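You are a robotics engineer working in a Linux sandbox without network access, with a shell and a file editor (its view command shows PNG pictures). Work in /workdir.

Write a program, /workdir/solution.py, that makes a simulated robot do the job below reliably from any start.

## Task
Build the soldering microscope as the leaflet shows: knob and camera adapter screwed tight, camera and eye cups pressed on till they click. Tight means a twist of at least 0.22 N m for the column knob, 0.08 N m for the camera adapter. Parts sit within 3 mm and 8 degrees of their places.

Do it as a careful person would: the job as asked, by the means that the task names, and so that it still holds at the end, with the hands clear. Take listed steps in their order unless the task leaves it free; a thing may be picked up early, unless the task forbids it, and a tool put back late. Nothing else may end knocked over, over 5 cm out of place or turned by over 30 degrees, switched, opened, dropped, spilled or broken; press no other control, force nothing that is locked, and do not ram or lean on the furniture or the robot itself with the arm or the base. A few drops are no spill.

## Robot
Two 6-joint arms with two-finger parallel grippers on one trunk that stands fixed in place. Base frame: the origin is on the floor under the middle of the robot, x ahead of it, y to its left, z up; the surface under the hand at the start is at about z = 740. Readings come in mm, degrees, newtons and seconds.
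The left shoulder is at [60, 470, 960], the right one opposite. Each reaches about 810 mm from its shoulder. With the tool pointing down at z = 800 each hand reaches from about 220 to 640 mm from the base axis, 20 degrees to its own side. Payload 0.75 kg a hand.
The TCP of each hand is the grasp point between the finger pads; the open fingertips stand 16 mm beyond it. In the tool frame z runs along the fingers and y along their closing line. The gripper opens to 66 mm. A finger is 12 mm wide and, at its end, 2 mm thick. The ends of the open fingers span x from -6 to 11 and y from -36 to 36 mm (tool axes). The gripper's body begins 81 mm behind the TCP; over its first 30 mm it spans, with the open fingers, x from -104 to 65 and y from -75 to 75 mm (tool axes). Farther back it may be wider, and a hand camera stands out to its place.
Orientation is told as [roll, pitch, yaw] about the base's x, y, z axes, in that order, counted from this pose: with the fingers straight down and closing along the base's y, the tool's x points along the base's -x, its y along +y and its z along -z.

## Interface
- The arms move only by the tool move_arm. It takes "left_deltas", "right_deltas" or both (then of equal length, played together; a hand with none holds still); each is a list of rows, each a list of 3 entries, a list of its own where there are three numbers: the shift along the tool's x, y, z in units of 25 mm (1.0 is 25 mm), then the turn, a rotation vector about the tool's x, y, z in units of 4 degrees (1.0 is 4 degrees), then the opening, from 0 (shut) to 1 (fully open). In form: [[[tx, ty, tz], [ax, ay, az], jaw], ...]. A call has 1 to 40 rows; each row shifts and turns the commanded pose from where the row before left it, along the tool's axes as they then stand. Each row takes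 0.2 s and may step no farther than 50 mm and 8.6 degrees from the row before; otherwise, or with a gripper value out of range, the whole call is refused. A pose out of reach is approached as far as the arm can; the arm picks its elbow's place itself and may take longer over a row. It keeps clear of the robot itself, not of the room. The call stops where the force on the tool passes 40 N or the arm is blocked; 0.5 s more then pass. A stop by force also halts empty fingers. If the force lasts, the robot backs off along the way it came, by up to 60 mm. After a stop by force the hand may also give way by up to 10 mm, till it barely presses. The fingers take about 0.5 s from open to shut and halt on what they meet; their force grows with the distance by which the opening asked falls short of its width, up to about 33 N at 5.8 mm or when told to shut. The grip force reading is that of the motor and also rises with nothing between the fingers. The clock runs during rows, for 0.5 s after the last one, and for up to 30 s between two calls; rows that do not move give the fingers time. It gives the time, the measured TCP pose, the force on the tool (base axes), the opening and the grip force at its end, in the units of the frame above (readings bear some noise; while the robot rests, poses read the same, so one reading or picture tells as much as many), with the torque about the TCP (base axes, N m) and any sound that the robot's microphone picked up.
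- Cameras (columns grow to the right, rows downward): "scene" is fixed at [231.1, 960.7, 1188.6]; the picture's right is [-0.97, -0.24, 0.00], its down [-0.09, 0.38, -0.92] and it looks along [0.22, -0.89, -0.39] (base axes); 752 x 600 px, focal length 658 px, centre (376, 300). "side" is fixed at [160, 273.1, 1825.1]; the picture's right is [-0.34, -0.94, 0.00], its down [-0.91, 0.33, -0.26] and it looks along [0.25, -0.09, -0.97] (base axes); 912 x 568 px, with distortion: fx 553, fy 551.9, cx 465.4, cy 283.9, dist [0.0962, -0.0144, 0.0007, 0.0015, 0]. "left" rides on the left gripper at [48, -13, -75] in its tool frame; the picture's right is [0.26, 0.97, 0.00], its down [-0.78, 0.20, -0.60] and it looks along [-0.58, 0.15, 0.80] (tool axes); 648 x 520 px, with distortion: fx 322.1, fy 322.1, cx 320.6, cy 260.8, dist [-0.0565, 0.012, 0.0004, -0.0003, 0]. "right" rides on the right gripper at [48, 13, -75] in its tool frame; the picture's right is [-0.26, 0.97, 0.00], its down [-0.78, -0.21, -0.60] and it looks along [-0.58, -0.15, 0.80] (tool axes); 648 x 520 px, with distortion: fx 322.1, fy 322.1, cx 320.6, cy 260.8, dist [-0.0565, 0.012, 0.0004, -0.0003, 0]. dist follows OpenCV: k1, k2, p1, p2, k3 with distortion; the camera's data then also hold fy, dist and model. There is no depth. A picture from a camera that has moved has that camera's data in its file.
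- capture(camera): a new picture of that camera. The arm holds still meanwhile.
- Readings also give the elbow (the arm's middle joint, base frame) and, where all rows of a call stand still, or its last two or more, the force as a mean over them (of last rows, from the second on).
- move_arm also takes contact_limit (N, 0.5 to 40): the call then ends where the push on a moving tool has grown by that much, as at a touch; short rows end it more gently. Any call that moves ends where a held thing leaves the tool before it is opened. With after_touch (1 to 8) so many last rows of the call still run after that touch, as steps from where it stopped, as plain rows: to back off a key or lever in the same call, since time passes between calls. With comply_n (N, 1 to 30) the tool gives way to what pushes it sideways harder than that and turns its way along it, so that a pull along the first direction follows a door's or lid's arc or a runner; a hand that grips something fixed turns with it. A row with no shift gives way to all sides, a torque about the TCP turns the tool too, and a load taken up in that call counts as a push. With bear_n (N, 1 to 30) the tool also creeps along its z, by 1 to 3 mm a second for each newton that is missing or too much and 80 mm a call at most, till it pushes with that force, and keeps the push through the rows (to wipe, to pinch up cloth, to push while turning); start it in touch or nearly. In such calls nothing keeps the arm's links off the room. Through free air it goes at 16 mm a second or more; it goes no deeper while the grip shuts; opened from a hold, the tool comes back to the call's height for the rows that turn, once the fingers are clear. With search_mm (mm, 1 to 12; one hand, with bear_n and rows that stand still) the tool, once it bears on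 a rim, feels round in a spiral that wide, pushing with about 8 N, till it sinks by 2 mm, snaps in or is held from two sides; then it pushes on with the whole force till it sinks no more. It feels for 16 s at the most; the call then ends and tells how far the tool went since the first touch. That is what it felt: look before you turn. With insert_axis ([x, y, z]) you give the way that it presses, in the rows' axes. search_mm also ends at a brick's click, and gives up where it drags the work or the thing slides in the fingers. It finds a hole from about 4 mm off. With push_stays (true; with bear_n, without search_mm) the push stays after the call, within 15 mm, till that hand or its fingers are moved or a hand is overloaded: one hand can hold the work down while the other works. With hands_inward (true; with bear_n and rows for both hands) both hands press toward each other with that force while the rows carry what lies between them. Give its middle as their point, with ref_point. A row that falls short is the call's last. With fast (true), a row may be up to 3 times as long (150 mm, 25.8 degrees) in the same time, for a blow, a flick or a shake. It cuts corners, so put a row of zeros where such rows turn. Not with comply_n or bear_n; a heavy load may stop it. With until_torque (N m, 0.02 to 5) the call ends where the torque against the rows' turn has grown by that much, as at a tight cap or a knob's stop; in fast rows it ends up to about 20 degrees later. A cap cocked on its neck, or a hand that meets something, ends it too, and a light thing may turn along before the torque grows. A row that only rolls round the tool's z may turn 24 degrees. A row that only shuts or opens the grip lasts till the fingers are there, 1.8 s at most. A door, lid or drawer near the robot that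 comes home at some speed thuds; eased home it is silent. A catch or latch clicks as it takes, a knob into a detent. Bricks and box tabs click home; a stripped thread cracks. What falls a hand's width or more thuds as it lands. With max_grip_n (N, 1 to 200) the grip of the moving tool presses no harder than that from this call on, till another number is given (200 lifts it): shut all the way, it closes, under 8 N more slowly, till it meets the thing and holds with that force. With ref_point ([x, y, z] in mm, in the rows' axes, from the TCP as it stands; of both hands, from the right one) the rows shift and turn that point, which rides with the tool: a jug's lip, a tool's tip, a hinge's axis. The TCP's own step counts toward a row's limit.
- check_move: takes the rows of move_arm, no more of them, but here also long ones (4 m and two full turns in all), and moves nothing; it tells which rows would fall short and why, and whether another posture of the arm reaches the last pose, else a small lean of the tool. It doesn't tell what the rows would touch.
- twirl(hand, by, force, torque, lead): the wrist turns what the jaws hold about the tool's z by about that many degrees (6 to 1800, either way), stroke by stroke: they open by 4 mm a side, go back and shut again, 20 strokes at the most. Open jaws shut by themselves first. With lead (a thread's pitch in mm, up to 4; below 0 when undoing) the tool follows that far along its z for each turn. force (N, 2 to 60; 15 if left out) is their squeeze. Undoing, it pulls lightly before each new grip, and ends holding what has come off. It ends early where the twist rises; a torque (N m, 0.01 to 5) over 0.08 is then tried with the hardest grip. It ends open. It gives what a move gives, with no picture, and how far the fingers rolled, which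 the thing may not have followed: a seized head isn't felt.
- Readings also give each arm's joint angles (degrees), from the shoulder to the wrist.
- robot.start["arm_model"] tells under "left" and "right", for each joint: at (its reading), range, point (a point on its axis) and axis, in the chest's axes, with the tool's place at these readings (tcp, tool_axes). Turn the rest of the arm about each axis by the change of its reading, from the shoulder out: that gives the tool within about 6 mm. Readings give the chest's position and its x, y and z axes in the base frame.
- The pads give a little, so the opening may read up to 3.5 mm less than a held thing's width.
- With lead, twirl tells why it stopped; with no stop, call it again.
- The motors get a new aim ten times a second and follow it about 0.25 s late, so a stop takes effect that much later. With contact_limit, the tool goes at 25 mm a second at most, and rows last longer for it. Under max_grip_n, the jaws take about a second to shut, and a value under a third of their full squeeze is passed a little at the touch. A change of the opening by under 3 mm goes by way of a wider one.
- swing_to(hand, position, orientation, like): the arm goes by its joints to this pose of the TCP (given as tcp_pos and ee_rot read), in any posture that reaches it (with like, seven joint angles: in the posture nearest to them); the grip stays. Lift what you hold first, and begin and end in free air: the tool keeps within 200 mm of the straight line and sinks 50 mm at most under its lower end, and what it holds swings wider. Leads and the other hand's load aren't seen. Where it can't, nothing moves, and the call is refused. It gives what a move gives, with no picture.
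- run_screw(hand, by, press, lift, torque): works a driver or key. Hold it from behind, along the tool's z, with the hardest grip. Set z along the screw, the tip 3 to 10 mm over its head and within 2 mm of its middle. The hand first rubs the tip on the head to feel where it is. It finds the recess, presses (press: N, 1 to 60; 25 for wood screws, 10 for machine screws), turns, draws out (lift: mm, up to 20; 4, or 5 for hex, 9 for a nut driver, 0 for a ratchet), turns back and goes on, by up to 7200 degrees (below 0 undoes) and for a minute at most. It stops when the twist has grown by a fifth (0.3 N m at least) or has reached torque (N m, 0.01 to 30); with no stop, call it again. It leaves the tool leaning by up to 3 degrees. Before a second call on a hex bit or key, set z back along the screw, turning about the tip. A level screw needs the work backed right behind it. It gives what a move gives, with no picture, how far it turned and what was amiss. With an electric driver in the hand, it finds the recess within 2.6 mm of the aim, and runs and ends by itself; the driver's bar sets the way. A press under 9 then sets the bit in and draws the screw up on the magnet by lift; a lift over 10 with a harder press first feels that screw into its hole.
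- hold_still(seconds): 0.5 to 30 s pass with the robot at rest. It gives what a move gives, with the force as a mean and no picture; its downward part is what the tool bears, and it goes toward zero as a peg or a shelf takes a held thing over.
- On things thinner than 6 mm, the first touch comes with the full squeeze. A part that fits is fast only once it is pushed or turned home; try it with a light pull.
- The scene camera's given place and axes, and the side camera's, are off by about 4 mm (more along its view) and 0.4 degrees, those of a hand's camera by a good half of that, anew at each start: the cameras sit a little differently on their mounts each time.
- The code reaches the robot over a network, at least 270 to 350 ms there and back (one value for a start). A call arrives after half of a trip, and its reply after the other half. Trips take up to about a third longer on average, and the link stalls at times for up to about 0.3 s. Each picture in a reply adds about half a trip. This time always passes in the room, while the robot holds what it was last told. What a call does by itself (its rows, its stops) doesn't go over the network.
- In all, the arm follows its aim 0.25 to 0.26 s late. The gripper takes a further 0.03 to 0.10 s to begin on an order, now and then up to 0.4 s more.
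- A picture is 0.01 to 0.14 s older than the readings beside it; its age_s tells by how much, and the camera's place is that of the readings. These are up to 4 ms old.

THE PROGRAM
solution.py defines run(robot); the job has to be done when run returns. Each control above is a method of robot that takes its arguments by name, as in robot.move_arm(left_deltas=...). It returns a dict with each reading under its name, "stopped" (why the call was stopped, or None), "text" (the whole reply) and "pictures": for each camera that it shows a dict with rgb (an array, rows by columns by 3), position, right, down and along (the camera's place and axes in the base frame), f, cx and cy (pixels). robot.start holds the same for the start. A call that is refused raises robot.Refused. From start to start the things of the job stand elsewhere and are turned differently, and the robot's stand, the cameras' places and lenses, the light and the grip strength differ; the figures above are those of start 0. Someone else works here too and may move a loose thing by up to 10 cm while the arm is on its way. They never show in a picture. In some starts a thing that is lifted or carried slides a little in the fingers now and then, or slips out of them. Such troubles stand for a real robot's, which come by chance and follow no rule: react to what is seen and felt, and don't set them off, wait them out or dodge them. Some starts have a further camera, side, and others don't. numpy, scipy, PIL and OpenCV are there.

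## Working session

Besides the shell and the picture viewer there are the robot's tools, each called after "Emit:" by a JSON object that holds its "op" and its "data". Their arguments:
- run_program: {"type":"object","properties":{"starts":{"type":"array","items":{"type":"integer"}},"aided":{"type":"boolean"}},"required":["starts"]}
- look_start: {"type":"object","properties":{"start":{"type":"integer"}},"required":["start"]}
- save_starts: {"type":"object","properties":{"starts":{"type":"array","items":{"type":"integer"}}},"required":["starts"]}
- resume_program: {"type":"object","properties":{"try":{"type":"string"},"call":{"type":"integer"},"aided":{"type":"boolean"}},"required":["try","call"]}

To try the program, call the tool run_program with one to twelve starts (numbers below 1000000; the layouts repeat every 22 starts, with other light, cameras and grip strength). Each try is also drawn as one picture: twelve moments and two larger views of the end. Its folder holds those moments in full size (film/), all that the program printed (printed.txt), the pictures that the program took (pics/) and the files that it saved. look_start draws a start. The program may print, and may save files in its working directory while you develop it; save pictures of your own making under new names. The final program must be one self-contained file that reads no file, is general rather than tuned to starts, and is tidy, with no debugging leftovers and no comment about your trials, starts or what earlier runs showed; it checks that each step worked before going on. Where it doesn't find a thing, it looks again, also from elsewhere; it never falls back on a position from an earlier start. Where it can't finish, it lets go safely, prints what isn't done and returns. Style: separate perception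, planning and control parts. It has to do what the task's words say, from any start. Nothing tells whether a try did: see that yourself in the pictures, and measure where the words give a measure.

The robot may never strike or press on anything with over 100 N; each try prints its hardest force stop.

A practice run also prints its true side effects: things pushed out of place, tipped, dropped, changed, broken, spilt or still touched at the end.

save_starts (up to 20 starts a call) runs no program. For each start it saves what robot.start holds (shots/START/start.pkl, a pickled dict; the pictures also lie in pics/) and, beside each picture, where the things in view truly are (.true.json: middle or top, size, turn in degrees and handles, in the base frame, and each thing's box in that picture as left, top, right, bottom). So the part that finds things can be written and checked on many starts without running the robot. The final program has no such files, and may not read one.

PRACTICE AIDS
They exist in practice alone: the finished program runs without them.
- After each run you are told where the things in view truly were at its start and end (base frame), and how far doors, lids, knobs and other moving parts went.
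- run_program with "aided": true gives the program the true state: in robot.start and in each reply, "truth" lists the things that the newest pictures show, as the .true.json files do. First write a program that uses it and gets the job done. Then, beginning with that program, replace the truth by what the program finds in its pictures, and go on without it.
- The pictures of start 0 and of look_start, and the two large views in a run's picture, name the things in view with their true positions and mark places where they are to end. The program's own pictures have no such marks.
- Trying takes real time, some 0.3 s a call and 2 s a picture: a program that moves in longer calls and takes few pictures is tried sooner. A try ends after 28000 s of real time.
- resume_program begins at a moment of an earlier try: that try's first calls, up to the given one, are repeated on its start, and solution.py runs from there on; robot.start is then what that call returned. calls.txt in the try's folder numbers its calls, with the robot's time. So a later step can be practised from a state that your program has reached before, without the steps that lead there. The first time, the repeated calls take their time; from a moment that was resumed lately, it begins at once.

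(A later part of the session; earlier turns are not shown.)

```bash
cd /workdir && cat src/c_vision.py
```

```text
# ======================================================================================
# Perception: pictures, edges and pose fitting
# ======================================================================================


def sample(image, uv):
    """Bilinear values of an image at pixel places of any shape."""
    flat = np.asarray(uv, np.float32).reshape(-1, 2)
    padded = np.concatenate([flat, np.zeros((-len(flat) % 256, 2), np.float32)]).reshape(-1, 256, 2)
    values = cv2.remap(image, padded, None, cv2.INTER_LINEAR, borderMode=cv2.BORDER_REPLICATE)
    return values.reshape(-1, *image.shape[2:])[:len(flat)].reshape(uv.shape[:-1] + image.shape[2:]).astype(np.float32)


class View:
    """A picture with its lens, its camera's pose and the convex bodies that block its sight."""

    def __init__(self, picture):
        self.image = np.ascontiguousarray(picture["rgb"], np.uint8)
        self.focal = np.array([picture["f"], picture.get("fy") or picture["f"]], float)
        self.centre = np.array([picture["cx"], picture["cy"]], float)
        self.dist = np.array(picture["dist"] if picture.get("dist") is not None else np.zeros(5), float)
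        u, _, vt = np.linalg.svd(np.array([picture["right"], picture["down"], picture["along"]], float).T)
        self.pose = pose(picture["position"], u @ vt)
        self.size = np.array(self.image.shape[1::-1])
        self.cov = spread(4.0, 0.4)
        self.blockers = []
        self.gain = np.ones(3)

    @property
    def eye(self):
        return self.pose[:3, 3]

    def nudge(self, twist):
        self.pose = nudged(self.pose, twist)

    def project(self, points):
        p = (np.asarray(points, float) - self.eye) @ self.pose[:3, :3]
        flat = np.clip(p[..., :2] / np.maximum(p[..., 2:], 1.0), -2, 2)
        x, y = flat[..., 0], flat[..., 1]
        k1, k2, p1, p2 = self.dist[:4]
        r2 = x * x + y * y
        grow = 1 + k1 * np.minimum(r2, 2.5) + k2 * np.minimum(r2, 2.5) ** 2
        uv = np.stack([x * grow + 2 * p1 * x * y + p2 * (r2 + 2 * x * x),
                       y * grow + p1 * (r2 + 2 * y * y) + 2 * p2 * x * y], -1) * self.focal + self.centre
        return np.where(p[..., 2:] > 10, uv, -1e4)

    def rays(self, uv):
        lens = np.array([[self.focal[0], 0, self.centre[0]], [0, self.focal[1], self.centre[1]], [0, 0, 1]])
        flat = cv2.undistortPoints(np.asarray(uv, float).reshape(-1, 1, 2), lens, self.dist).reshape(-1, 2)
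        return unit(np.c_[flat, np.ones(len(flat))]) @ self.pose[:3, :3].T

    def on_level(self, uv, z):
        rays = self.rays(uv)
        return self.eye + rays * ((z - self.eye[2]) / np.minimum(rays[:, 2:], -1e-3))

    def inside(self, uv, margin=4):
        return ((uv > margin) & (uv < self.size - 1 - margin)).all(-1)

    def pixel_size(self, point):
        """Millimetres that a pixel spans at a point."""
        return max(float((point - self.eye) @ self.pose[:3, 2]), 20.0) / self.focal[0]

    def blocked_depth(self, rays):
        """Depth at which each ray enters one of the blocking bodies, given as planes in the camera's frame."""
        depth, rays = np.full(len(rays), np.inf), (rays @ self.pose[:3, :3]).T.astype(np.float32)
        for planes in self.blockers:
            slope = planes[:, :3].astype(np.float32) @ rays + np.float32(1e-9)
            t = -planes[:, 3:].astype(np.float32) / slope
            enter, leave = (t * (slope < 0)).max(0), np.where(slope > 0, t, np.float32(1e9)).min(0)
            depth = np.where((enter < leave) & (enter > 0), np.minimum(depth, enter), depth)
        return depth

    def shade(self, scene, rays):
        """Expected depth, piece, normal and colour along rays; mirrors and the unknown are NaN."""
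        depth, piece, normal = scene.cast(self.eye, rays)
        on_top = np.einsum("ni,ni->n", normal, scene.frames[piece, :3, 2]) > 0.9
        colour = np.where(on_top[:, None], scene.tops[piece], scene.sides[piece])
        colour = colour * (0.64 + 0.36 * np.clip(normal[:, 2:], -0.5, 1)) * self.gain
        colour[piece < 0] = np.nan
        return depth, piece, normal, colour


class Edges:
    """Points on the visible edges of a solid in a view, with the contrast expected across them."""

    def __init__(self, view, solid, others, step=4.0, limit=260):
        sizes = np.linalg.norm(solid.frames[:, :3, 3] - view.eye, axis=1) / view.focal[0]
        piece, place, tangent = solid.outline(view.eye, np.maximum(step * sizes, 1.0))
        points = solid.points_at(piece, place)
        uv = view.project(points)
        keep = np.nonzero(view.inside(uv))[0]
        piece, place, points, uv = piece[keep], place[keep], points[keep], uv[keep]
        contour = ~solid.is_box[piece] & (tangent[keep, 2] == 1)
        tangent = np.einsum("nij,nj->ni", solid.frames[piece, :3, :3], tangent[keep])
        sight = points - view.eye
        depth = np.linalg.norm(sight, axis=1)
        across = np.cross(unit(sight), tangent)
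        clear = np.linalg.norm(across, axis=1) > 0.2
        across = unit(across)
        pixel = (depth / view.focal[0])[:, None]
        behind = pose(0.8 * unit(solid.frames[:, :3, 3].mean(0) - view.eye))
        scene = Solid.union([solid, Solid.union(others).placed(behind)])
        rays = unit(np.concatenate([sight + across * pixel * k for k in (-0.1, 0.1, -1.6, 1.6)]))
        hit, which, normal, colour = (a.reshape(4, len(points), *a.shape[1:]) for a in view.shade(scene, rays))
        own = (which[:2] >= 0) & (which[:2] < len(solid)) & (hit[:2] < depth + 4 * np.sqrt(pixel[:, 0]))
        jump = np.abs(np.minimum(hit[0], 1e5) - np.minimum(hit[1], 1e5)) > 1.5
        crease = np.einsum("ni,ni->n", normal[0], normal[1]) < 0.8
        painted = np.nan_to_num(np.abs(colour[0] - colour[1]).sum(1)) > 30
        painted |= np.isnan(colour[0, :, 0]) != np.isnan(colour[1, :, 0])
        in_sight = (hit[:2] > depth - 1.2) | (contour & (which[:2] == piece))
        clear &= own.any(0) & in_sight.all(0) & (jump | crease | painted)
        clear &= hit[2:].min(0) > depth - 25
        for k in (-3.0, 3.0):
            clear &= view.blocked_depth(unit(sight + across * pixel * k)) > depth + 1.0
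        contrast = colour[3] - colour[2]
        clear &= ~(np.linalg.norm(contrast, axis=1) < 7)
        keep = np.nonzero(clear)[0]
        keep = keep[np.unique(np.round(uv[keep] / 1.5), axis=0, return_index=True)[1]]
        keep = np.sort(keep)[np.linspace(0, len(keep) - 1, min(limit, len(keep))).astype(int)]
        self.piece, self.place = piece[keep], place[keep]
        self.set_points(view, points[keep], tangent[keep], across[keep], np.nan_to_num(contrast[keep]))

    def set_points(self, view, points, tangent, across, contrast):
        self.points, self.uv, self.contrast = points, view.project(points), contrast
        self.sure = np.linalg.norm(contrast, axis=1) > 55
        self.normal = unit(view.project(points + 0.2 * tangent) - self.uv)[:, ::-1] * [1, -1]
        self.normal *= np.sign((self.normal * (view.project(points + 0.2 * across) - self.uv)).sum(1))[:, None]

    def __len__(self):
        return len(self.points)

    def response(self, gradient):
        """How well gradients (points, places, colour) answer to the expected contrast."""
        length = np.linalg.norm(gradient, axis=2)
        along = np.einsum("npc,nc->np", gradient, unit(self.contrast))
        return np.where(self.sure[:, None], np.maximum(1.5 * along - 0.5 * length, 0), 0.8 * length)

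    def match(self, view, reach):
        """Offset (pixels) along each normal of the best edge in reach, its weight, and its brighter side."""
        steps = np.arange(-math.ceil(reach) - 2, math.ceil(reach) + 2.1, 0.5)
        line = self.uv[:, None] + self.normal[:, None] * steps[:, None]
        run = (self.normal[:, ::-1] * [1, -1])[:, None]
        profile = sum(sample(view.image, line + k * run) for k in (-1, 0, 1)) / 3
        gradient = profile[:, 3:] - profile[:, :-3]
        steps = (steps[3:] + steps[:-3]) / 2
        response = self.response(gradient)
        middle = response[:, 1:-1]
        peak = (middle >= response[:, :-2]) & (middle > response[:, 2:])
        strength = middle / (middle + 14.0)
        score = peak * strength ** 2 * np.exp(-0.5 * (steps[1:-1] / reach) ** 2)
        rows, best = np.arange(len(self)), score.argmax(1)
        before, top, after = (response[rows, best + k] for k in range(3))
        offset = steps[best + 1] + 0.25 * (before - after) / np.minimum(before - 2 * top + after, -1e-6)
        weight = np.where((score[rows, best] > 0) & (top > 5), strength[rows, best], 0.0)
        return offset, weight, np.sign(gradient[rows, best + 1].sum(1))

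    def best_shift(self, view, reach, rolls=(0.0,)):
        """Score, shift of the picture (pixels) and roll about the edges' middle that match best."""
        step = max(1.0, reach / 14)
        image = cv2.GaussianBlur(view.image, (0, 0), 0.6 * step)
        axis = np.arange(-reach, reach + 0.1, step)
        shifts = np.stack(np.meshgrid(axis, axis), -1).reshape(-1, 2)
        middle, best = self.uv.mean(0), (-1.0, shifts[0], 0.0)
        for roll in rolls:
            turn = rot_z(roll)[:2, :2]
            places = ((self.uv - middle) @ turn.T + middle)[:, None] + shifts
            across = (self.normal @ turn.T * step)[:, None]
            response = self.response(sample(image, places + across) - sample(image, places - across))
            score = (response / (response + 35.0) * view.inside(places, 1)).mean(0)
            score *= 1 - 0.12 * (shifts ** 2).sum(1) / reach ** 2
            best = max(best, (score.max(), shifts[score.argmax()], roll), key=lambda entry: entry[0])
        return best

    def gradient(self, view):
        """Change of each point's place across its edge (pixels) with its place in space."""
        moved = view.project(self.points[:, None] + 0.05 * np.eye(3))
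        return np.einsum("nkc,nc->nk", moved - self.uv[:, None], self.normal) / 0.05


def twist_rows(gradient, points, origin):
    """Change of the edges' places with a twist about origin."""
    return np.c_[gradient, np.radians(np.cross(points - origin, gradient))]


class JoinedEdges(Edges):
    """An even choice of points from several sets of edges."""

    def __init__(self, sets, limit=220):
        total = sum(len(edges) for edges in sets)
        keep = np.linspace(0, total - 1, min(limit, total)).astype(int)
        for name in ("points", "uv", "normal", "contrast", "sure"):
            setattr(self, name, np.concatenate([getattr(edges, name) for edges in sets])[keep])


class FingerEdges(Edges):
    """The straight contours of the hand's own fingers, for a view whose pose is in the tool frame."""

    def __init__(self, view, opening):
        lines = ((TIP_FRONT, TIP_BACK, np.linspace(0.2, 0.8, 8)), (TIP_BACK, BACK_EDGE, np.linspace(0.04, 1, 30)),
                 (TIP_FRONT, FRONT_EDGE, np.linspace(0.05, 0.9, 24)))
        points = both_fingers(np.concatenate([a + np.outer(run, b - a) for a, b, run in lines]), opening)
        tangent = both_fingers(np.concatenate([np.tile(unit(b - a), (len(run), 1)) for a, b, run in lines]), 0)
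        inside = both_fingers(np.tile([4.0, 2.0, 5.0], (len(points) // 2, 1)), opening)
        self.set_points(view, points, tangent, unit(points - inside), np.full(points.shape, 100.0))


def robust_step(rows, offsets, weights, scales, information, pull):
    """Least squares that discounts far offsets, with a prior given as information and its pull."""
    step = np.zeros(len(pull))
    for share in (1.0, 0.7, 0.5):
        weighted = rows * (weights / (1 + ((offsets - rows @ step) / (share * scales)) ** 2) ** 2)[:, None]
        total = information + rows.T @ weighted
        step = np.linalg.solve(total, pull + weighted.T @ offsets)
    return step, total


def fit_mount(hand, sights):
    """Pose of a hand's camera in the tool frame, from (view, opening) pairs that show its fingers."""
    mount, information = nominal_mount(hand), np.linalg.inv(spread(2.5, 0.25))
    for reach in (0, 12, 8, 5, 3, 2, 2):
        blocks = []
        for view, opening in sights:
            kept, view.pose = view.pose, mount
            edges = FingerEdges(view, opening)
            if reach:
                offset, weight, _ = edges.match(view, reach)
            else:
                offset, weight = edges.normal @ edges.best_shift(view, 26)[1], 0.01
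            rows = -twist_rows(edges.gradient(view), edges.points, view.eye)
            blocks.append((rows, offset, weight * view.inside(edges.uv)))
            view.pose = kept
        pull = information @ twist_between(mount, nominal_mount(hand))
        rows, offsets, weights = (np.concatenate(column) for column in zip(*blocks))
        mount = nudged(mount, robust_step(rows, offsets, weights, reach or 60, information, pull)[0])
    return mount


class Fit:
    """Adjusts cameras and uncertain things till the things' edges lie on those of the pictures.

    A carried thing rides with the first view's camera, and a seated thing with what bears it.
    """

    def __init__(self, views, things, world, carried=None):
        self.views, self.things, self.world, self.carried = views, things, world, carried
        self.movers = [m for m in list(views) + list(things) if m.cov is not None]
        count = 6 * len(self.movers)
        self.prior, self.moved = np.eye(count + len(views)) / 0.2 ** 2, np.zeros(count + len(views))
        for mover in self.movers:
            self.prior[self.slot(mover), self.slot(mover)] = np.linalg.inv(mover.cov)
        self.cov = np.linalg.inv(self.prior)
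        self.tallies = []

    def slot(self, mover):
        index = 6 * self.movers.index(mover)
        return slice(index, index + 6)

    def cov_of(self, mover):
        return self.cov[self.slot(mover), self.slot(mover)]

    def sightings(self):
        """For each thing in each view: its edges and their change with the unknowns."""
        found = []
        for thing in self.things:
            solid, others = thing.solid, self.world.solids(without=[thing])
            for view in self.views:
                if view.inside(view.project(apply(thing.pose, thing.kind.skin[::5]))).any():
                    edges = Edges(view, solid, others)
                    if len(edges) > 8:
                        gradient, rows = edges.gradient(view), np.zeros((len(edges), len(self.moved)))
                        if view.cov is not None:
                            rows[:, self.slot(view)] = -twist_rows(gradient, edges.points, view.eye)
                        if thing is self.carried:
                            rows[:, self.slot(self.views[0])] += twist_rows(gradient, edges.points, self.views[0].eye)
                        for mover in thing.stack:
                            if mover in self.movers:
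                                rows[:, self.slot(mover)] = twist_rows(gradient, edges.points, mover.middle)
                        found.append((view, thing, edges, rows))
        return found

    def doubt(self, rows):
        """How far (pixels) edges may lie from where they are expected."""
        return 3.5 * math.sqrt(np.einsum("ni,ij,nj->n", rows, self.cov, rows).mean())

    def solve(self, blocks):
        rows, offsets, weights, scales = (np.concatenate([np.broadcast_to(b[k], b[0].shape[:1 + (k == 0)]) for b in blocks])
                                          for k in range(4))
        step, information = robust_step(rows, offsets, weights, scales, self.prior, -self.prior @ self.moved)
        self.cov = np.linalg.inv(information)
        self.moved[:6 * len(self.movers)] += step[:6 * len(self.movers)]
        for mover in reversed(self.movers):
            before = mover.pose
            mover.nudge(step[self.slot(mover)])
            if self.carried is not None and mover is self.views[0]:
                self.carried.pose = mover.pose @ inverse(before) @ self.carried.pose
        return step

    def shift_roughly(self, groups):
        """Moves each group of sightings of one view as a whole to where it matches best."""
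        blocks = []
        for group in groups:
            view, rows = group[0][0], np.concatenate([entry[3] for entry in group])
            reach = min(self.doubt(rows), 60.0)
            if reach > 4:
                rolls = np.arange(-6, 6.1, 2) if reach > 25 and group[0][1].cov is None else (0.0,)
                chosen = JoinedEdges([entry[2] for entry in group])
                _, shift, roll = chosen.best_shift(view, reach, rolls)
                edges = JoinedEdges([entry[2] for entry in group], len(rows))
                motion = (edges.uv - chosen.uv.mean(0)) @ (rot_z(roll)[:2, :2].T - np.eye(2)) + shift
                blocks.append((rows, (edges.normal * motion).sum(1), 4 / len(rows) / max(1.5, reach / 12) ** 2, 1e3))
        if blocks:
            self.solve(blocks)
        return bool(blocks)

    def run(self, rough=True):
        found = self.sightings()
        if rough:
            groups = [[s for s in found if s[0] is view and s[1].cov is None] for view in self.views]
            if self.shift_roughly([group for group in groups if group]):
                found = self.sightings()
            if self.shift_roughly([[s] for s in found if s[1].cov is not None]):
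                found = self.sightings()
        reaches = {(view, thing): min(self.doubt(rows) + 1, 12.0) for view, thing, _, rows in found}
        for round_ in range(7):
            if not found:
                break
            blocks = []
            for view, thing, edges, rows in found:
                reach = max(reaches.get((view, thing), 2.0) * 0.65 ** round_, 2.0)
                offset, weight, brighter = edges.match(view, reach)
                rows[:, 6 * len(self.movers) + self.views.index(view)] = -brighter
                noise = math.hypot(0.5, 0.12 / view.pixel_size(thing.middle))
                blocks.append((rows, offset, weight * min(1.0, 70 / len(edges)) / noise ** 2, reach))
            step = self.solve(blocks)
            change = max(np.abs(block[0] @ step).mean() for block in blocks)
            if round_ == 6 or (round_ > 0 and change < 0.35 and max(block[3] for block in blocks) < 3):
                self.judge(found, blocks, step)
                break
            found = self.sightings()
        return self

    def judge(self, found, blocks, step):
        for (view, thing, _, _), (rows, offset, weight, _) in zip(found, blocks):
            close = np.abs(offset - rows @ step) < max(1.0, 0.45 / view.pixel_size(thing.middle))
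            self.tallies.append((view, thing, (close & (weight > 0)).sum(), len(offset)))

    def tally(self, things, views=None):
        """How many edge points of some things were found in some views, and how many were expected."""
        counts = [entry[2:] for entry in self.tallies if entry[1] in things and entry[0] in (views or self.views)]
        return np.sum(counts + [(0, 0)], 0)

    def support(self, thing, views=None):
        """The share of a thing's edge points that were found."""
        found, expected = self.tally([thing], views)
        return found / max(expected, 1)

    def misses(self, thing, views=None, share=0.35):
        """Whether a thing should show well in the views, but does not."""
        found, expected = self.tally([thing], views)
        return expected > 25 and found < share * expected


def best_place(thing, places, cov, views, world):
    """Fits a thing from each of some poses and leaves it at the best; returns the support that it has there."""
    kept, trials = [(view, view.pose) for view in views], []
    for place in places:
        thing.pose, thing.cov = place, cov
        found, expected = Fit(views, [thing], world).run().tally([thing])
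        trials.append((found / (expected + 10), thing.pose))
        for view, where in kept:
            view.pose = where
    support, thing.pose = max(trials, key=lambda trial: trial[0])
    return support


class Hold:
    """A thing between the fingers: its pose in the tool frame as last seen, and as it came to rest there."""

    FIRM, SLIPPED = spread((0.9, 0.4, 0.9), (0.8, 1.5, 0.8)), spread((4, 0.6, 4), (2.5, 5, 2.5))

    def __init__(self, thing, place, contact):
        self.thing, self.place, self.rest, self.contact = thing, place, place, contact

    def ready(self, tool):
        """Readies the thing for a fit in which it has not slipped."""
        self.thing.pose = tool @ self.rest
        self.thing.cov = moved_cov(self.FIRM, tool @ pose(self.contact), self.thing.middle)

    def has_slipped(self, fit, mount):
        """Whether a slide, or a turn about the closing line, explains the views of a fit clearly better."""
        thing, views = self.thing, fit.views
        kept = [(mover, mover.pose, mover.cov) for mover in (thing, *views)]
        found, expected = fit.tally([thing])
        least_support = best = found / (expected + 4) + 0.1
        tool = views[0].pose @ inverse(mount)
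        grip = tool @ pose(self.contact)
        for pivot in (0, 9, -9, 18, -18, 28, -28, 40, -40):
            if best > (0.88 if pivot == 0 else 0.72):
                break
            for view, where, _ in kept[1:]:
                view.pose, view.cov = where, fit.cov_of(view)
            thing.pose = turned_about(tool @ self.place, grip[:3, 3], rot_vec(pivot * grip[:3, 1]))
            thing.cov = moved_cov(self.SLIPPED, grip, thing.middle)
            found, expected = Fit(views, [thing], fit.world, thing).run().tally([thing])
            if found / (expected + 4) > max(best, 0.55):
                best, self.rest = found / (expected + 4), mount @ inverse(views[0].pose) @ thing.pose
        for mover, where, cov in kept:
            mover.pose, mover.cov = where, cov
        if best > least_support:
            note("SLIP", f"{least_support - 0.1:.2f} {best:.2f}", twist_between(self.place @ pose(thing.kind.middle), self.rest @ pose(thing.kind.middle)))
        return best > least_support

    def take_in(self, fit, mount):
        if fit.support(self.thing) > 0.4:
            self.place = mount @ inverse(fit.views[0].pose) @ self.thing.pose


class Calibration:
    """Running estimate of how an arm's true tool pose differs from the one that its motors read.

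    The unknowns: shift and tilt of the arm's foot, an offset for each joint, the sag of four joints under
    the arm's weight, an offset of the tool, and a rest that holds only near the latest picture.
    """

    DEVIATIONS = np.r_[12, 12, 5, 0.15, 0.15, 1.2, 1.2, 1.2, 2.5, 2.5, 2.5, 1, 1, 0.7, 0.7, [0.3] * 3, [0.15] * 3,
                       [0.5] * 3, [0.12] * 3]
    SHIFT, TILT, OFFSET, SAG, TOOL, REST = (slice(a, b) for a, b in ((0, 3), (3, 5), (5, 11), (11, 15), (15, 21), (21, 27)))

    def __init__(self, hand):
        self.hand, self.mount, self.is_mounted = hand, nominal_mount(hand), False
        self.value, self.cov = np.zeros(len(self.DEVIATIONS)), np.diag(self.DEVIATIONS ** 2)
        self.latest = pose()

    def nearness(self, T):
        gap = twist_between(self.latest, T)
        return math.exp(-(norm(gap[:3]) / 200) ** 2 - (norm(gap[3:]) / 30) ** 2)

    def foot(self):
        root = shoulder(self.hand)
        return shifted(turned_about(pose(), root, rot_vec(np.r_[self.value[self.TILT], 0])), self.value[self.SHIFT])

    def true_joints(self, q):
        q = q + self.value[self.OFFSET]
        q[..., 1:5] += self.value[self.SAG] * gravity_loads(self.hand, q)
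        return q

    def tool(self, q):
        """True tool pose at the joint readings q."""
        T = self.foot() @ forward(self.hand, self.true_joints(q)) @ nudged(pose(), self.value[self.TOOL])
        return nudged(T, self.value[self.REST] * self.nearness(T))

    def joints(self, T):
        """Joint readings at which the tool truly has the pose T; None if it is out of reach."""
        T = nudged(T, -self.value[self.REST] * self.nearness(T))
        q = joints_for(self.hand, inverse(self.foot()) @ T @ inverse(nudged(pose(), self.value[self.TOOL])))
        if np.isnan(q).any():
            return None
        q[1:5] -= self.value[self.SAG] * gravity_loads(self.hand, q)
        return q - self.value[self.OFFSET]

    def rough_joints(self, poses):
        """The same for many poses, to a degree or so; NaN where they are out of reach."""
        return joints_for(self.hand, inverse(self.foot()) @ poses) - self.value[self.OFFSET]

    def bodies(self, postures):
        """True tool poses, to a millimetre or so, and points on the arm's links, for many postures."""
        tools, joints, axes = chain(self.hand, self.true_joints(postures))
        return self.foot() @ tools, link_skin(joints + self.value[self.SHIFT], axes)

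    def place(self, view, q):
        """Gives a picture taken at q its camera's expected pose, and returns how that depends on the unknowns."""
        share, rest = self.nearness(self.tool(q)), self.REST
        self.latest = self.tool(q)
        self.value[rest] *= share
        self.cov[rest] *= share
        self.cov[:, rest] *= share
        self.cov[rest, rest] += np.diag(self.DEVIATIONS[rest] ** 2) * (1.01 - share ** 2)
        T = self.tool(q)
        view.pose = T @ self.mount
        _, points, axes = chain(self.hand, self.true_joints(q))

        def shifts(directions):
            return np.c_[directions, 0 * directions]

        def turns(directions, through):
            return np.c_[np.radians(np.cross(directions, view.eye - through)), directions]

        joints, own, base = turns(axes, points), T[:3, :3].T, np.eye(3)
        change = np.r_[shifts(base), turns(base[:2], points[0]), joints, joints[1:5] * gravity_loads(self.hand, q)[:, None],
                       shifts(own), turns(own, T[:3, 3]), shifts(base), turns(base, T[:3, 3])].T
        view.cov = change @ self.cov @ change.T
        return change

    def learn(self, change, twist, prior, posterior):
        """Takes in that a fit moved the camera by a twist and narrowed its covariance."""
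        gain = self.cov @ change.T @ np.linalg.inv(prior)
        self.value += gain @ twist
        self.cov -= gain @ (prior - posterior) @ gain.T
```

```bash
cd /workdir && cat src/e_paths.py; cat dev/c.py dev/drv.py dev/state.py dev/rp.py; cat solution.py
```

```text
# ======================================================================================
# Planning: reach, clearance, routes and places to look from
# ======================================================================================

SAFE_LOW = np.array([-170.0, -60.0, 32.0, -165.0, 12.0, -165.0])
SAFE_HIGH = np.array([170.0, 69.2, 150.0, 165.0, 120.0, 165.0])
PARKED = np.array([-22.0, -8.0, 84.0, 0.0, 92.0, 0.0])
TRAVEL_GAP = 24.0
JOINT_REACH = np.array([9.0, 9.0, 7.0, 2.5, 3.5, 2.0])


class Setback(Exception):
    """A step went wrong in a way that another attempt may mend."""


def aimed(hand, point, lean, swing_=0.0, roll=0.0):
    """Tool axes that lean away from the shoulder by `lean`, swung about the vertical and rolled."""
    away = point - shoulder(hand)
    return rot_z(math.degrees(math.atan2(away[1], away[0])) + swing_) @ rot_y(-lean) @ TOOL_DOWN @ rot_z(roll)


def awkwardness(q):
    """Cost of postures near the arm's limits or near a stretched elbow or wrist; infinite beyond them."""
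    room = np.minimum(q - SAFE_LOW, SAFE_HIGH - q)
    cost = (np.maximum(1 - room / [20, 7, 25, 70, 22, 60], 0) ** 2) @ [1, 2, 2, 1, 2, 1]
    return np.where((room > 0).all(-1), cost, np.inf)


def least(measure, poses, points, margins=1.0):
    """For each pose, the least distance that `measure` gives for some points carried by it, in shares of margins."""
    count = max(1, 30000 // len(points))
    return np.concatenate([np.zeros(0)] + [(measure(carried(poses[first:first + count], points)) / margins).min(1)
                                           for first in range(0, len(poses), count)])


def between(start, end):
    """Postures some millimetres apart on the joints' straight way, both ends included."""
    return np.linspace(start, end, 3 + int(norm((end - start) * JOINT_REACH) / 7))


class Space:
    """The room as one arm meets it, with its fingers at some opening and perhaps a load (points, tool frame)."""

    MARKS = np.array([(0, 0, 16.0), (0, 75, -100), (0, -75, -100), (-100, 0, -110)])

    def __init__(self, calibration, field, opening=FULL_OPENING, load=None):
        self.calibration, self.hand, self.field = calibration, calibration.hand, field
        self.skin = np.concatenate([both_fingers(FINGER_SKIN[::2], opening), BODY_SKIN, WRIST_SKIN] + ([] if load is None else [load]))

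    def reach(self, T):
        """Joint readings for a tool pose, or None where the arm cannot take it with room to spare."""
        q = self.calibration.joints(T)
        return q if q is not None and (q > SAFE_LOW).all() and (q < SAFE_HIGH).all() else None

    def gaps(self, postures):
        """Least distance of the arm, the hand and its load from the obstacles in each posture, and where the hand is."""
        tools, links = self.calibration.bodies(np.asarray(postures))
        gaps = np.minimum(least(self.field.coarse, tools, self.skin), self.field.coarse(links).min(1))
        return gaps, carried(tools, self.MARKS)

    def gap(self, q):
        return self.gaps([q])[0][0]

    def exits(self, q):
        """Postures that withdraw the hand from where it is, without turning it."""
        T = self.calibration.tool(q)
        inward = unit((shoulder(self.hand) - T[:3, 3]) * [1, 1, 0])
        ways = [UP, -T[:3, 2], UP - T[:3, 2]] + [rot_z(turn) @ inward + rise * UP for turn in (0, 80, -80) for rise in (0.15, 1)]
        postures = self.calibration.rough_joints(np.array([T] + [shifted(T, far * unit(way)) for way in ways for far in (35, 80, 150, 250)]))
        return q + (postures[1:] - postures[0])[np.abs(postures[1:] - postures[0]).max(1) < 75]

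    def route(self, start, goal):
        """Close postures from start to goal that keep the best clearance to be had, and their gaps; None if there are none."""
        ends = np.array([start, goal])
        raised = [(a[0], lift, bend, *b[3:]) for a, b, lift, bend in itertools.product(ends, ends, (-15, 8, 28), (65, 95))]
        vias = np.concatenate([self.exits(start), self.exits(goal), raised])
        nodes = np.r_[ends, vias[(vias > JOINT_LOW + 2).all(1) & (vias < JOINT_HIGH - 2).all(1) & (vias[:, 4] > 8) & (vias[:, 2] > 25)]]
        own, marks = self.gaps(ends)

        @functools.cache
        def along(a, b):
            gaps, places = self.gaps(between(nodes[a], nodes[b]))
            return gaps, np.linalg.norm(places[:, None] - marks, axis=-1).mean(-1)

        for wanted, slope in ((TRAVEL_GAP, 0.16), (15.0, 0.06), (9.0, 0.0)):
            def is_free(a, b):
                gaps, away = along(min(a, b), max(a, b))
                return (gaps >= np.minimum((own - 3 + slope * away).min(1), wanted)).all()

            lengths = np.linalg.norm((nodes[:, None] - nodes) * JOINT_REACH, axis=-1) + 60
            for _ in range(250):
                before, path = dijkstra(lengths, indices=0, return_predecessors=True)[1], [1]
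                while path[0] > 0:
                    path.insert(0, before[path[0]])
                if path[0] < 0:
                    break
                legs = list(zip(path, path[1:]))
                blocked = [leg for leg in legs if not is_free(*leg)]
                if not blocked:
                    postures = np.concatenate([between(nodes[a], nodes[b]) for a, b in legs])
                    return postures, self.gaps(postures)[0]
                lengths[tuple(np.transpose(blocked))] = 0
                lengths[:, [node for node in path[1:-1] if not is_free(node, node)]] = 0
        return None

    def lookouts(self, point, distances, direction, near, obstacles=None):
        """Free postures, not far from `near`, whose camera sees a point clear of the fingers along some direction.

        If obstacles are given, none of them may hide the point but from close to it.
        """
        mount = self.calibration.mount
        sight = mount[:3, :3] @ unit([0, -0.36, 1])
        axes = np.array([aimed(self.hand, point, *angles)
                         for angles in itertools.product(range(-10, 101, 10), (-60, -40, -20, 0, 20, 40, 60), range(-180, 180, 30))])
        tools = np.tile(np.eye(4), (len(distances), len(axes), 1, 1))
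        tools[..., :3, :3], tools[..., :3, 3] = axes, [point - axes @ (sight * distance + mount[:3, 3]) for distance in distances]
        postures = self.calibration.rough_joints(tools)
        askew = np.degrees(np.arccos(np.clip(axes @ sight @ unit(direction), -1, 1)))
        costs = askew / 12 + np.nan_to_num(np.abs(postures - near).sum(-1)) / 130 + awkwardness(postures)
        costs += np.subtract(distances, distances[0])[:, None] / 50
        best = np.argsort(costs, axis=None)[:min(600, np.isfinite(costs).sum())]
        for T in tools.reshape(-1, 4, 4)[best[self.gaps(postures.reshape(-1, 6)[best])[0] > TRAVEL_GAP]] if len(best) else ():
            eye = apply(T, mount[:3, 3])
            sights = unit(point + corners((-8, 8), (-8, 8), (0, 12)) - eye)
            if obstacles is None or (obstacles.cast(eye, sights)[0] > norm(point - eye) - 45).mean() > 0.7:
                yield self.reach(T)
import os; os.environ['OMP_NUM_THREADS']='1'; os.environ['OPENBLAS_NUM_THREADS']='1'
import sys; sys.path.insert(0,'/workdir/dev')
import load as L; L.load(); globals().update({k:v for k,v in L._ns.items() if not k.startswith('_')})
from rec import *
from mont import mont
cv2.setNumThreads(1)
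np.set_printoptions(precision=2,suppress=True,linewidth=200)
def TT(r,h):
    a,b,c=r[h+'_ee_rot']; return pose(r[h+'_tcp_pos'],rot_z(c)@rot_y(b)@rot_x(a)@TOOL_DOWN)
def fmt(a,w=6,p=2): return ''.join(f'{x:{w}.{p}f}' for x in a)
import json
def truth(s):
    seen={}
    for f in sorted(glob.glob(f'/workdir/shots/{s%22}/pics/*.true.json')):
        for t in json.load(open(f))['things']: seen[(t['name'],tuple(t['centre']))]=t
    return list(seen.values())
def kind_of(n): return [k for k in KIT if k.name in n and not(k is CAMERA)][0]
import state
def vs_truth(th):
    r=Rec.current; tr=r and r.truth
    tr=tr and (tr['things'] if isinstance(tr,dict) else tr)
    c=[np.array(t['centre']) for t in tr or [] if th is not None and th.pose is not None and th.kind.name in t['name'] and th.kind is not CAMERA]
    return 'T(%s)'%fmt(min((th.middle-x for x in c),key=norm),3,0) if c else ''
class FIT: last=None; count=0
def yaws(arm=None):
    r=Rec.current
    if r is None: return ''
    if arm is not None:
        FIT.count+=1
        if r.truth is None or not(FIT.count%4==0 or arm.stopped): return ''
        r.capture(camera=arm.hand)
    return ' '.join(f"{n[:4]}:{x['yaw']+90:.0f}/{x['tilt']}"+(f"z{x['centre'][2]:.0f}" if n in('knob','adapter') else '') for n in ('ring light','focus','head','knob','adapter') for x in r.truth or [] if n in x['name'] and x['centre'][2]>830)
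def tell(m,what,*a): note(what,m.thing,*a,m.state[:3,3],f"h {m.height:.1f}",vec_of(m.state[:3,:3]),"F",m.arm.force,(m.arm.stopped or "")[:60],m.arm.sound)
def note(*a):
    out=[]; th=None
    for x in a:
        if x is FIT: x=FIT.last
        if isinstance(x,Thing): th=x
        elif isinstance(x,Fit): out.append(vs_truth(th)+'['+' | '.join(('%d/%d '%tuple(x.tally([th],[v])) if th else '')+'bg %d/%d'%tuple(x.tally([t for t in x.things if t is not th],[v])) for v in x.views)+']')
        elif isinstance(x,np.ndarray): out.append('('+' '.join(f'{v:.1f}' for v in x.ravel())+')')
        elif isinstance(x,float): out.append(f'{x:.1f}')
        else: out.append(str(x))
    r=Rec.current
    open('notes.txt','a').write((f'{r.base+len(r.log)-1} ' if r else '')+' '.join(out)+'\n')
def checkpoint(ws,name,extra=None):
    ws.extra=extra; state.save(ws,name)
L._ns.update(note=note,checkpoint=checkpoint,FIT=FIT,yaws=yaws,tell=tell)
def overlay(w,view,things,name):
    im=view.image[...,::-1].copy()
    for t in things:
        if t.pose is not None and view.inside(view.project(apply(t.pose,t.kind.skin))).any():
            e=Edges(view,t.solid,w.solids([t]),6,300)
            for u in e.uv: cv2.circle(im,(int(u[0]*4),int(u[1]*4)),3,(0,255,255) if t.kind in(MAT,STAND) else (255,0,255),-1,cv2.LINE_AA,shift=2)
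    os.makedirs('ov',exist_ok=True); cv2.imwrite(f'ov/{name}.jpg',im)
def with_overlays():
    old=Workshop.interpret
    def new(self,shots,*a,**k):
        fit=FIT.last=old(self,shots,*a,**k)
        if len(fit.things)>2:
            for k,v in enumerate(fit.views[:len(shots)]): overlay(self.world,v,fit.things,self.robot.base+len(self.robot.log)-len(shots)+k)
        return fit
    Workshop.interpret=new
def resume(robot,run,name):
    base=dict(l.split() for l in open(f'/workdir/runs/{run}/states.txt'))[name]; open('base.txt','w').write(base+' '+run)
    return state.restore(f'/workdir/runs/{run}/state_{name}.pk',Rec(robot,int(base)))
from c import *
import traceback
with_overlays()
START=int(os.getcwd().split('_start')[1]) if '_start' in os.getcwd() else -1
def limit(minutes):
    old=Rec.__getattr__
    def ga(s,n):
        if n in('move_arm','capture') and time.time()-s.t0>60*minutes: raise End()
        return old(s,n)
    Rec.__getattr__=ga
def chain_(robot,which=None,attempts=4,prepare=None):
    b=Builder(Rec(robot)); b.ATTEMPTS=attempts
    try:
        b.shop.take_stock(); checkpoint(b,'stock'); note('missing',[t.kind.name for t in b.world.parts if t.pose is None])
        if prepare: prepare(b)
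        for i,step in enumerate(b.steps):
            if which is not None and i not in which: continue
            if step.on is not None and not(step.on.thing and step.on.thing.seated): continue
            try: b.do(step); checkpoint(b,f'{i}done'); note('DONE',i,step.kind.name)
            except Setback as e:
                note('GAVE UP',e)
                if i in(5,7,8): return
                b.free_hands(step)
        b.STRAIGHT={s.kind:b.STRAIGHT[s.kind] for s in [b.steps[k] for k in(8,12,5)] if s.thing and s.thing.seated}
        b.set_straight(); checkpoint(b,'alldone'); note('FINISHED'); b.leave()
    except End: note('TIME UP')
    except Exception: note('CRASH',traceback.format_exc())
# dev-only: checkpoints of the Workshop for resume_program
import pickle,load as L
import sys,types
def kinds(): return {v.name:v for v in L._ns.values() if isinstance(v,L._ns['Kind'])}
class P(pickle.Pickler):
    def persistent_id(s,o):
        if isinstance(o,L._ns['Kind']): return o.name
        if type(o).__name__ in('Rec','Replay'): return 'robot'
        if type(o).__name__=='Field': return 'field'
def save(ws,name):
    robot=ws.shop.robot; n=getattr(robot,'base',0)+len(robot.log)-1
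    with open(f'state_{name}.pk','wb') as f: P(f).dump(ws)
    open('states.txt','a').write(f'{name} {n}\n')
    import time; open('times.txt','a').write(f'{name} {n} wall {time.time()-robot.t0:.0f} calls {robot.t:.0f} cpu {time.process_time():.0f}\n')
def restore(path,robot):
    K=kinds()
    class U(pickle.Unpickler):
        def persistent_load(s,i): return robot if i=='robot' else None if i=='field' else K[i]
        def find_class(s,m,n): return getattr(robot,'Refused',KeyError) if n.endswith('Refused') else super().find_class(m,n)
    w=U(open(path,'rb')).load()
    for t in [w.world.mat,w.world.stand,w.world.leaflet]+w.world.parts:
        if 'bearer' not in t.__dict__: t.bearer,t.riders,t.shunned=None,[],[]
        t.__dict__.setdefault('is_caught',False)
    w.world.map_fixtures()
    for s,n in zip(w.steps,L._ns['leaflet_steps']()): s.__dict__.update({k:v for k,v in n.__dict__.items() if k not in('on','thing')})
    return w
from c import *
# rp.py RUN state step last : replays a step offline against the recorded replies
run,name,step,last=sys.argv[1],sys.argv[2],int(sys.argv[3]),int(sys.argv[4])
d='/workdir/runs/'+run; base=int(dict(l.split() for l in open(d+'/states.txt'))[name])
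os.makedirs('/tmp/rp',exist_ok=True); os.chdir('/tmp/rp'); open('notes.txt','w').close(); open('log.pk','w').close()
rp=Replay(d,base); rp.L=rp.L[:last+1]
r=Rec(rp,base); b=state.restore(d+f'/state_{name}.pk',r); with_overlays()
old=Workshop.interpret
def new(s,*a,**k):
    f=old(s,*a,**k)
    note('   ',rp.i,*[f"{t.kind.name[:5]} {fmt(apply(inverse(t.bearer.pose),t.pose[:3,3])[:2] if t.bearer.kind is STAND else t.pose[:2,3]-t.bearer.pose[:2,3],5,1)} y{yaw_of(t.pose):.1f} {f.tally([t])}" for t in f.things if t.seated and t.kind in(ZOOM,FOCUS_ARM,HEAD)])
    return f
Workshop.interpret=new
try: b.do(b.steps[step])
except End: pass
print(open('notes.txt').read())
import sys; sys.path.insert(0,'/workdir/dev')
from drv import *
limit(75)
def quick(b):
    b.steps[8].seat=pose((0,0,119.4)); b.steps[8].travel=92.8
    if START==7: Handler.steady=lambda *a: False
    old=Fitting.screw
    def screw(s):
        r=old(s)
        if r:
            k=s.strokes; k.last=max(k.last,k.first-30); k.go_back(); t=k.turn(14.*(START==7),3.); s.arm.stopped='test'; tell(s,'SLIPTEST',t,s.arm.torque*100,yaws(s.arm))
        return r
    Fitting.screw=screw
def run(robot):
    if START in(7,8,9): chain_(robot,[8,11,12,13,14,15,16,17,18],3,quick)
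    else: chain_(robot)
```

```bash
cd /workdir && cat dev/sim.py dev/g1.py dev/ed.py; cat /tmp/rt.py; ls dev; nproc; free -g
```

```text
# offline smoke test: a kinematic fake robot with a known world and no pictures
from c import *
import g1,traceback
class FakeRobot:
    class Refused(Exception): pass
    def __init__(s):
        s.q={h:PARKED.copy() for h in HANDS}; s.open={h:66. for h in HANDS}; s.start=s.reply(); s.log=[]; s.rows=0; s.calls=0
    def reply(s,**k):
        r=dict(text='',stopped=None,pictures={})
        for h in HANDS:
            T=forward(h,s.q[h]); R=T[:3,:3]@TOOL_DOWN.T
            r.update({h+'_tcp_pos':T[:3,3],h+'_ee_rot':np.degrees([math.atan2(R[2,1],R[2,2]),-math.asin(R[2,0]),math.atan2(R[1,0],R[0,0])]),h+'_joint angles':np.insert(s.q[h],2,0),h+'_opening':s.open[h],h+'_wrist_force':np.zeros(3),h+'_wrist_torque':np.zeros(3)})
        return {**r,**k}
def install(b):
    r=b.shop.robot
    def send(a,commands,rest=2,wait=0,**o):
        r.calls+=1; r.rows+=len(commands)+rest+wait; stop=None; q=a.q
        if 'until_torque' in o:
            r.n=getattr(r,'n',0)+1
            if r.n%19>=16: stop='the torque grew'; commands=commands[:1]
        for c in commands:
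            assert np.isfinite(c).all(); q=np.clip(q,c-PLAY,c+PLAY)
        r.q[a.hand]=q; m=b.handler.moves.get(a.hand); r.open[a.hand]=a.jaw*66 if a.jaw else m.width
        a.read(r.reply(stopped=stop,text='heard: click')); a.slack=(commands[-1]-q) if len(commands) else a.slack
    Arm.send=send
    class F:
        views=[None]; things=[]
        def misses(s,*a): return False
        def support(s,*a): return 1.
        def tally(s,*a): return np.array([1,1])
    Workshop.look=lambda s,*a,**k:F(); Workshop.interpret=Workshop.look; Workshop.shot=lambda *a:None
    L._ns.update(note=lambda *a:print('  ',*[x for x in a if isinstance(x,(str,int,float,Exception))]) if '-v' in sys.argv and a[0] in('==','range','steady','SETBACK') or a[0]=='SETBACK' else None,tell=lambda *a:None)
for s in [int(a) for a in sys.argv[1:] if a.isdigit()]:
    r=FakeRobot(); b=Builder(r); w,cal=g1.loadworld(s); b.world=b.shop.world=b.handler.world=w; b.ATTEMPTS=2; t0=time.time()
    for h in HANDS: b.arms[h].calibration=cal[h]
    install(b); print('==',s)
    for st in b.steps:
        try: b.do(st)
        except Setback as e:
            print('FAILED',e); b.free_hands(st); t=st.thing=next(t for t in w.parts if t.kind is st.kind and not t.seated); t.pose=st.goal(w); t.seat_on(st.bearer(w))
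    for k,a in((8,3),(12,-3),(5,-3)):
        t=b.steps[k].thing; t.move_to(turned_about(t.pose,apply(t.pose,t.kind.mouth),rot_z(a))); b.handler.straighten(b.steps[k]); t.move_to(b.steps[k].goal(w))
    b.set_straight(); b.leave(); print('moves',r.calls,'rows',r.rows,'cpu',round(time.time()-t0))
from c import *
import time,resource
def worlds():
    out={int(f.split('world')[-1][:-4]):f for f in glob.glob('/workdir/dev/world[0-9]*.pkl')}
    for f in sorted(glob.glob('/workdir/runs/*/state_stock.pk')): out[int(f.split('_start')[1].split('/')[0])%22]=f
    return out
def loadworld(s):
    f=worlds()[s]
    if f.endswith('.pk'):
        b=state.restore(f,None); return b.world,{h:a.calibration for h,a in b.arms.items()}
    poses,clutter,cal=pickle.load(open(f,'rb')); w=World(); w.clutter=clutter
    for t,p in zip([w.mat,w.stand,w.leaflet]+w.parts,poses): t.pose=p
    w.map_fixtures()
    return w,cal
def lean(T): return angle_between(T[:3,2],-UP)
if __name__=='__main__':
  if '-g' in sys.argv:
    for k in dict.fromkeys(KIT):
        t0=time.time(); g=grips_of(k); print(k.name,len(patches(k)),len(g),round(time.time()-t0,1),end=' | ')
    print(len(FINGER_SKIN),len(BODY_SKIN))
  for s in [int(a) for a in sys.argv[1:] if a.isdigit()] or sorted(worlds())[('-odd' in sys.argv)::1+('-odd' in sys.argv or '-even' in sys.argv)]:
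    w,cal=loadworld(s); print('==',s,w.stand.pose[:3,3].round(),[t.kind.name for t in w.parts if t.pose is None] or ''); T0=time.time(); total=0
    for st in leaflet_steps():
        t0=time.time(); out=''; ths=[t for t in w.parts if t.kind is st.kind and not t.seated]; th=ths[0]; P0=None
        for n in range(8):
            opts=[(*Planner(w,cal,t).plan(st),t) for t in ths if t.pose is not None]
            c,m,th=min(opts,key=lambda o:o[0],default=(99,None,th))
            if m is None:
                m=next(filter(None,(Planner(w,cal,t).make_way(st) for t in ths if t.pose is not None)),None)
                if m is not None: out+=f' CLEAR {m.thing.kind.name} {m.hand[0]} @{m.goal[0,3]:.0f},{m.goal[1,3]:.0f}'; m.thing.pose=m.goal; total+=1; continue
            if m is None: out+=' NONE '+str([(t.middle.round(),t.pose[2,2].round(1)) for t in ths if t.pose is not None]); break
            a,b=th.pose@m.grip,m.goal@m.grip; total+=1
            out+=f' [{c:.1f} {m.hand[0]} {lean(a):.0f}>{lean(b):.0f} w{m.width:.0f}'+('' if m.is_final else f' @{b[0,3]:.0f},{b[1,3]:.0f} z{m.goal[2,2]:.1f}')+']'
            th.pose=m.goal
            if m.is_final: break
        th.pose=st.goal(w); th.seat_on(st.bearer(w)); st.thing=th
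        if '-v' in sys.argv or n>1 or c>4.5: print(f'  {st.kind.name:15s}{time.time()-t0:4.1f}s',out)
    print('  carries',total,'time',round(time.time()-T0),'MB',resource.getrusage(0).ru_maxrss//1024)
def sub(f,a,b,n=1):
    f='/workdir/'+f; s=open(f).read(); assert a in s,(f,a); open(f,'w').write(s.replace(a,b,n))
def cut(f,a,b,new=''):
    f='/workdir/'+f; s=open(f).read(); i=s.index(a); j=s.index(b,i+1) if b else len(s); open(f,'w').write(s[:i]+new+s[j:]); return s[i:j]
import sys,runpy; sys.path.insert(0,'/workdir/dev')
from rec import Replay
r=Replay('/workdir/runs/027_start9')
runpy.run_path('/workdir/solution.py')['run'](r)
__pycache__
ba.pkl
ba.py
ba2.py
c.py
cmd_.py
drv.py
ed.py
ex.py
f1.py
f2.pkl
f2.py
fr.py
g1.py
g2.py
g3.py
g4.py
g5.py
g6.py
geo.py
h1.py
ins.py
k1.py
k2.py
lg.py
lib.py
lifts.py
load.py
m1.py
m2.py
m3.py
mont.py
o1.py
o2.py
o3.py
o4.py
o5.py
o6.py
pm.py
q1.py
rec.py
rp.py
s1.py
s2.py
s3.py
s4.py
s5.py
s6.py
s7.py
s8.py
sim.py
st.py
state.py
stops.py
t1.py
t2.py
t3.py
t4.py
t5.py
t6.py
t7.py
tm.py
v.py
world1.pkl
world11.pkl
world12.pkl
world16.pkl
world20.pkl
world21.pkl
world3.pkl
world8.pkl
x1.py
x2.py
x3.py
x4.py
x5.py
z.py
2
               total        used        free      shared  buff/cache   available
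Mem:               3           0           3           0           0           3
Swap:              0           0           0
```

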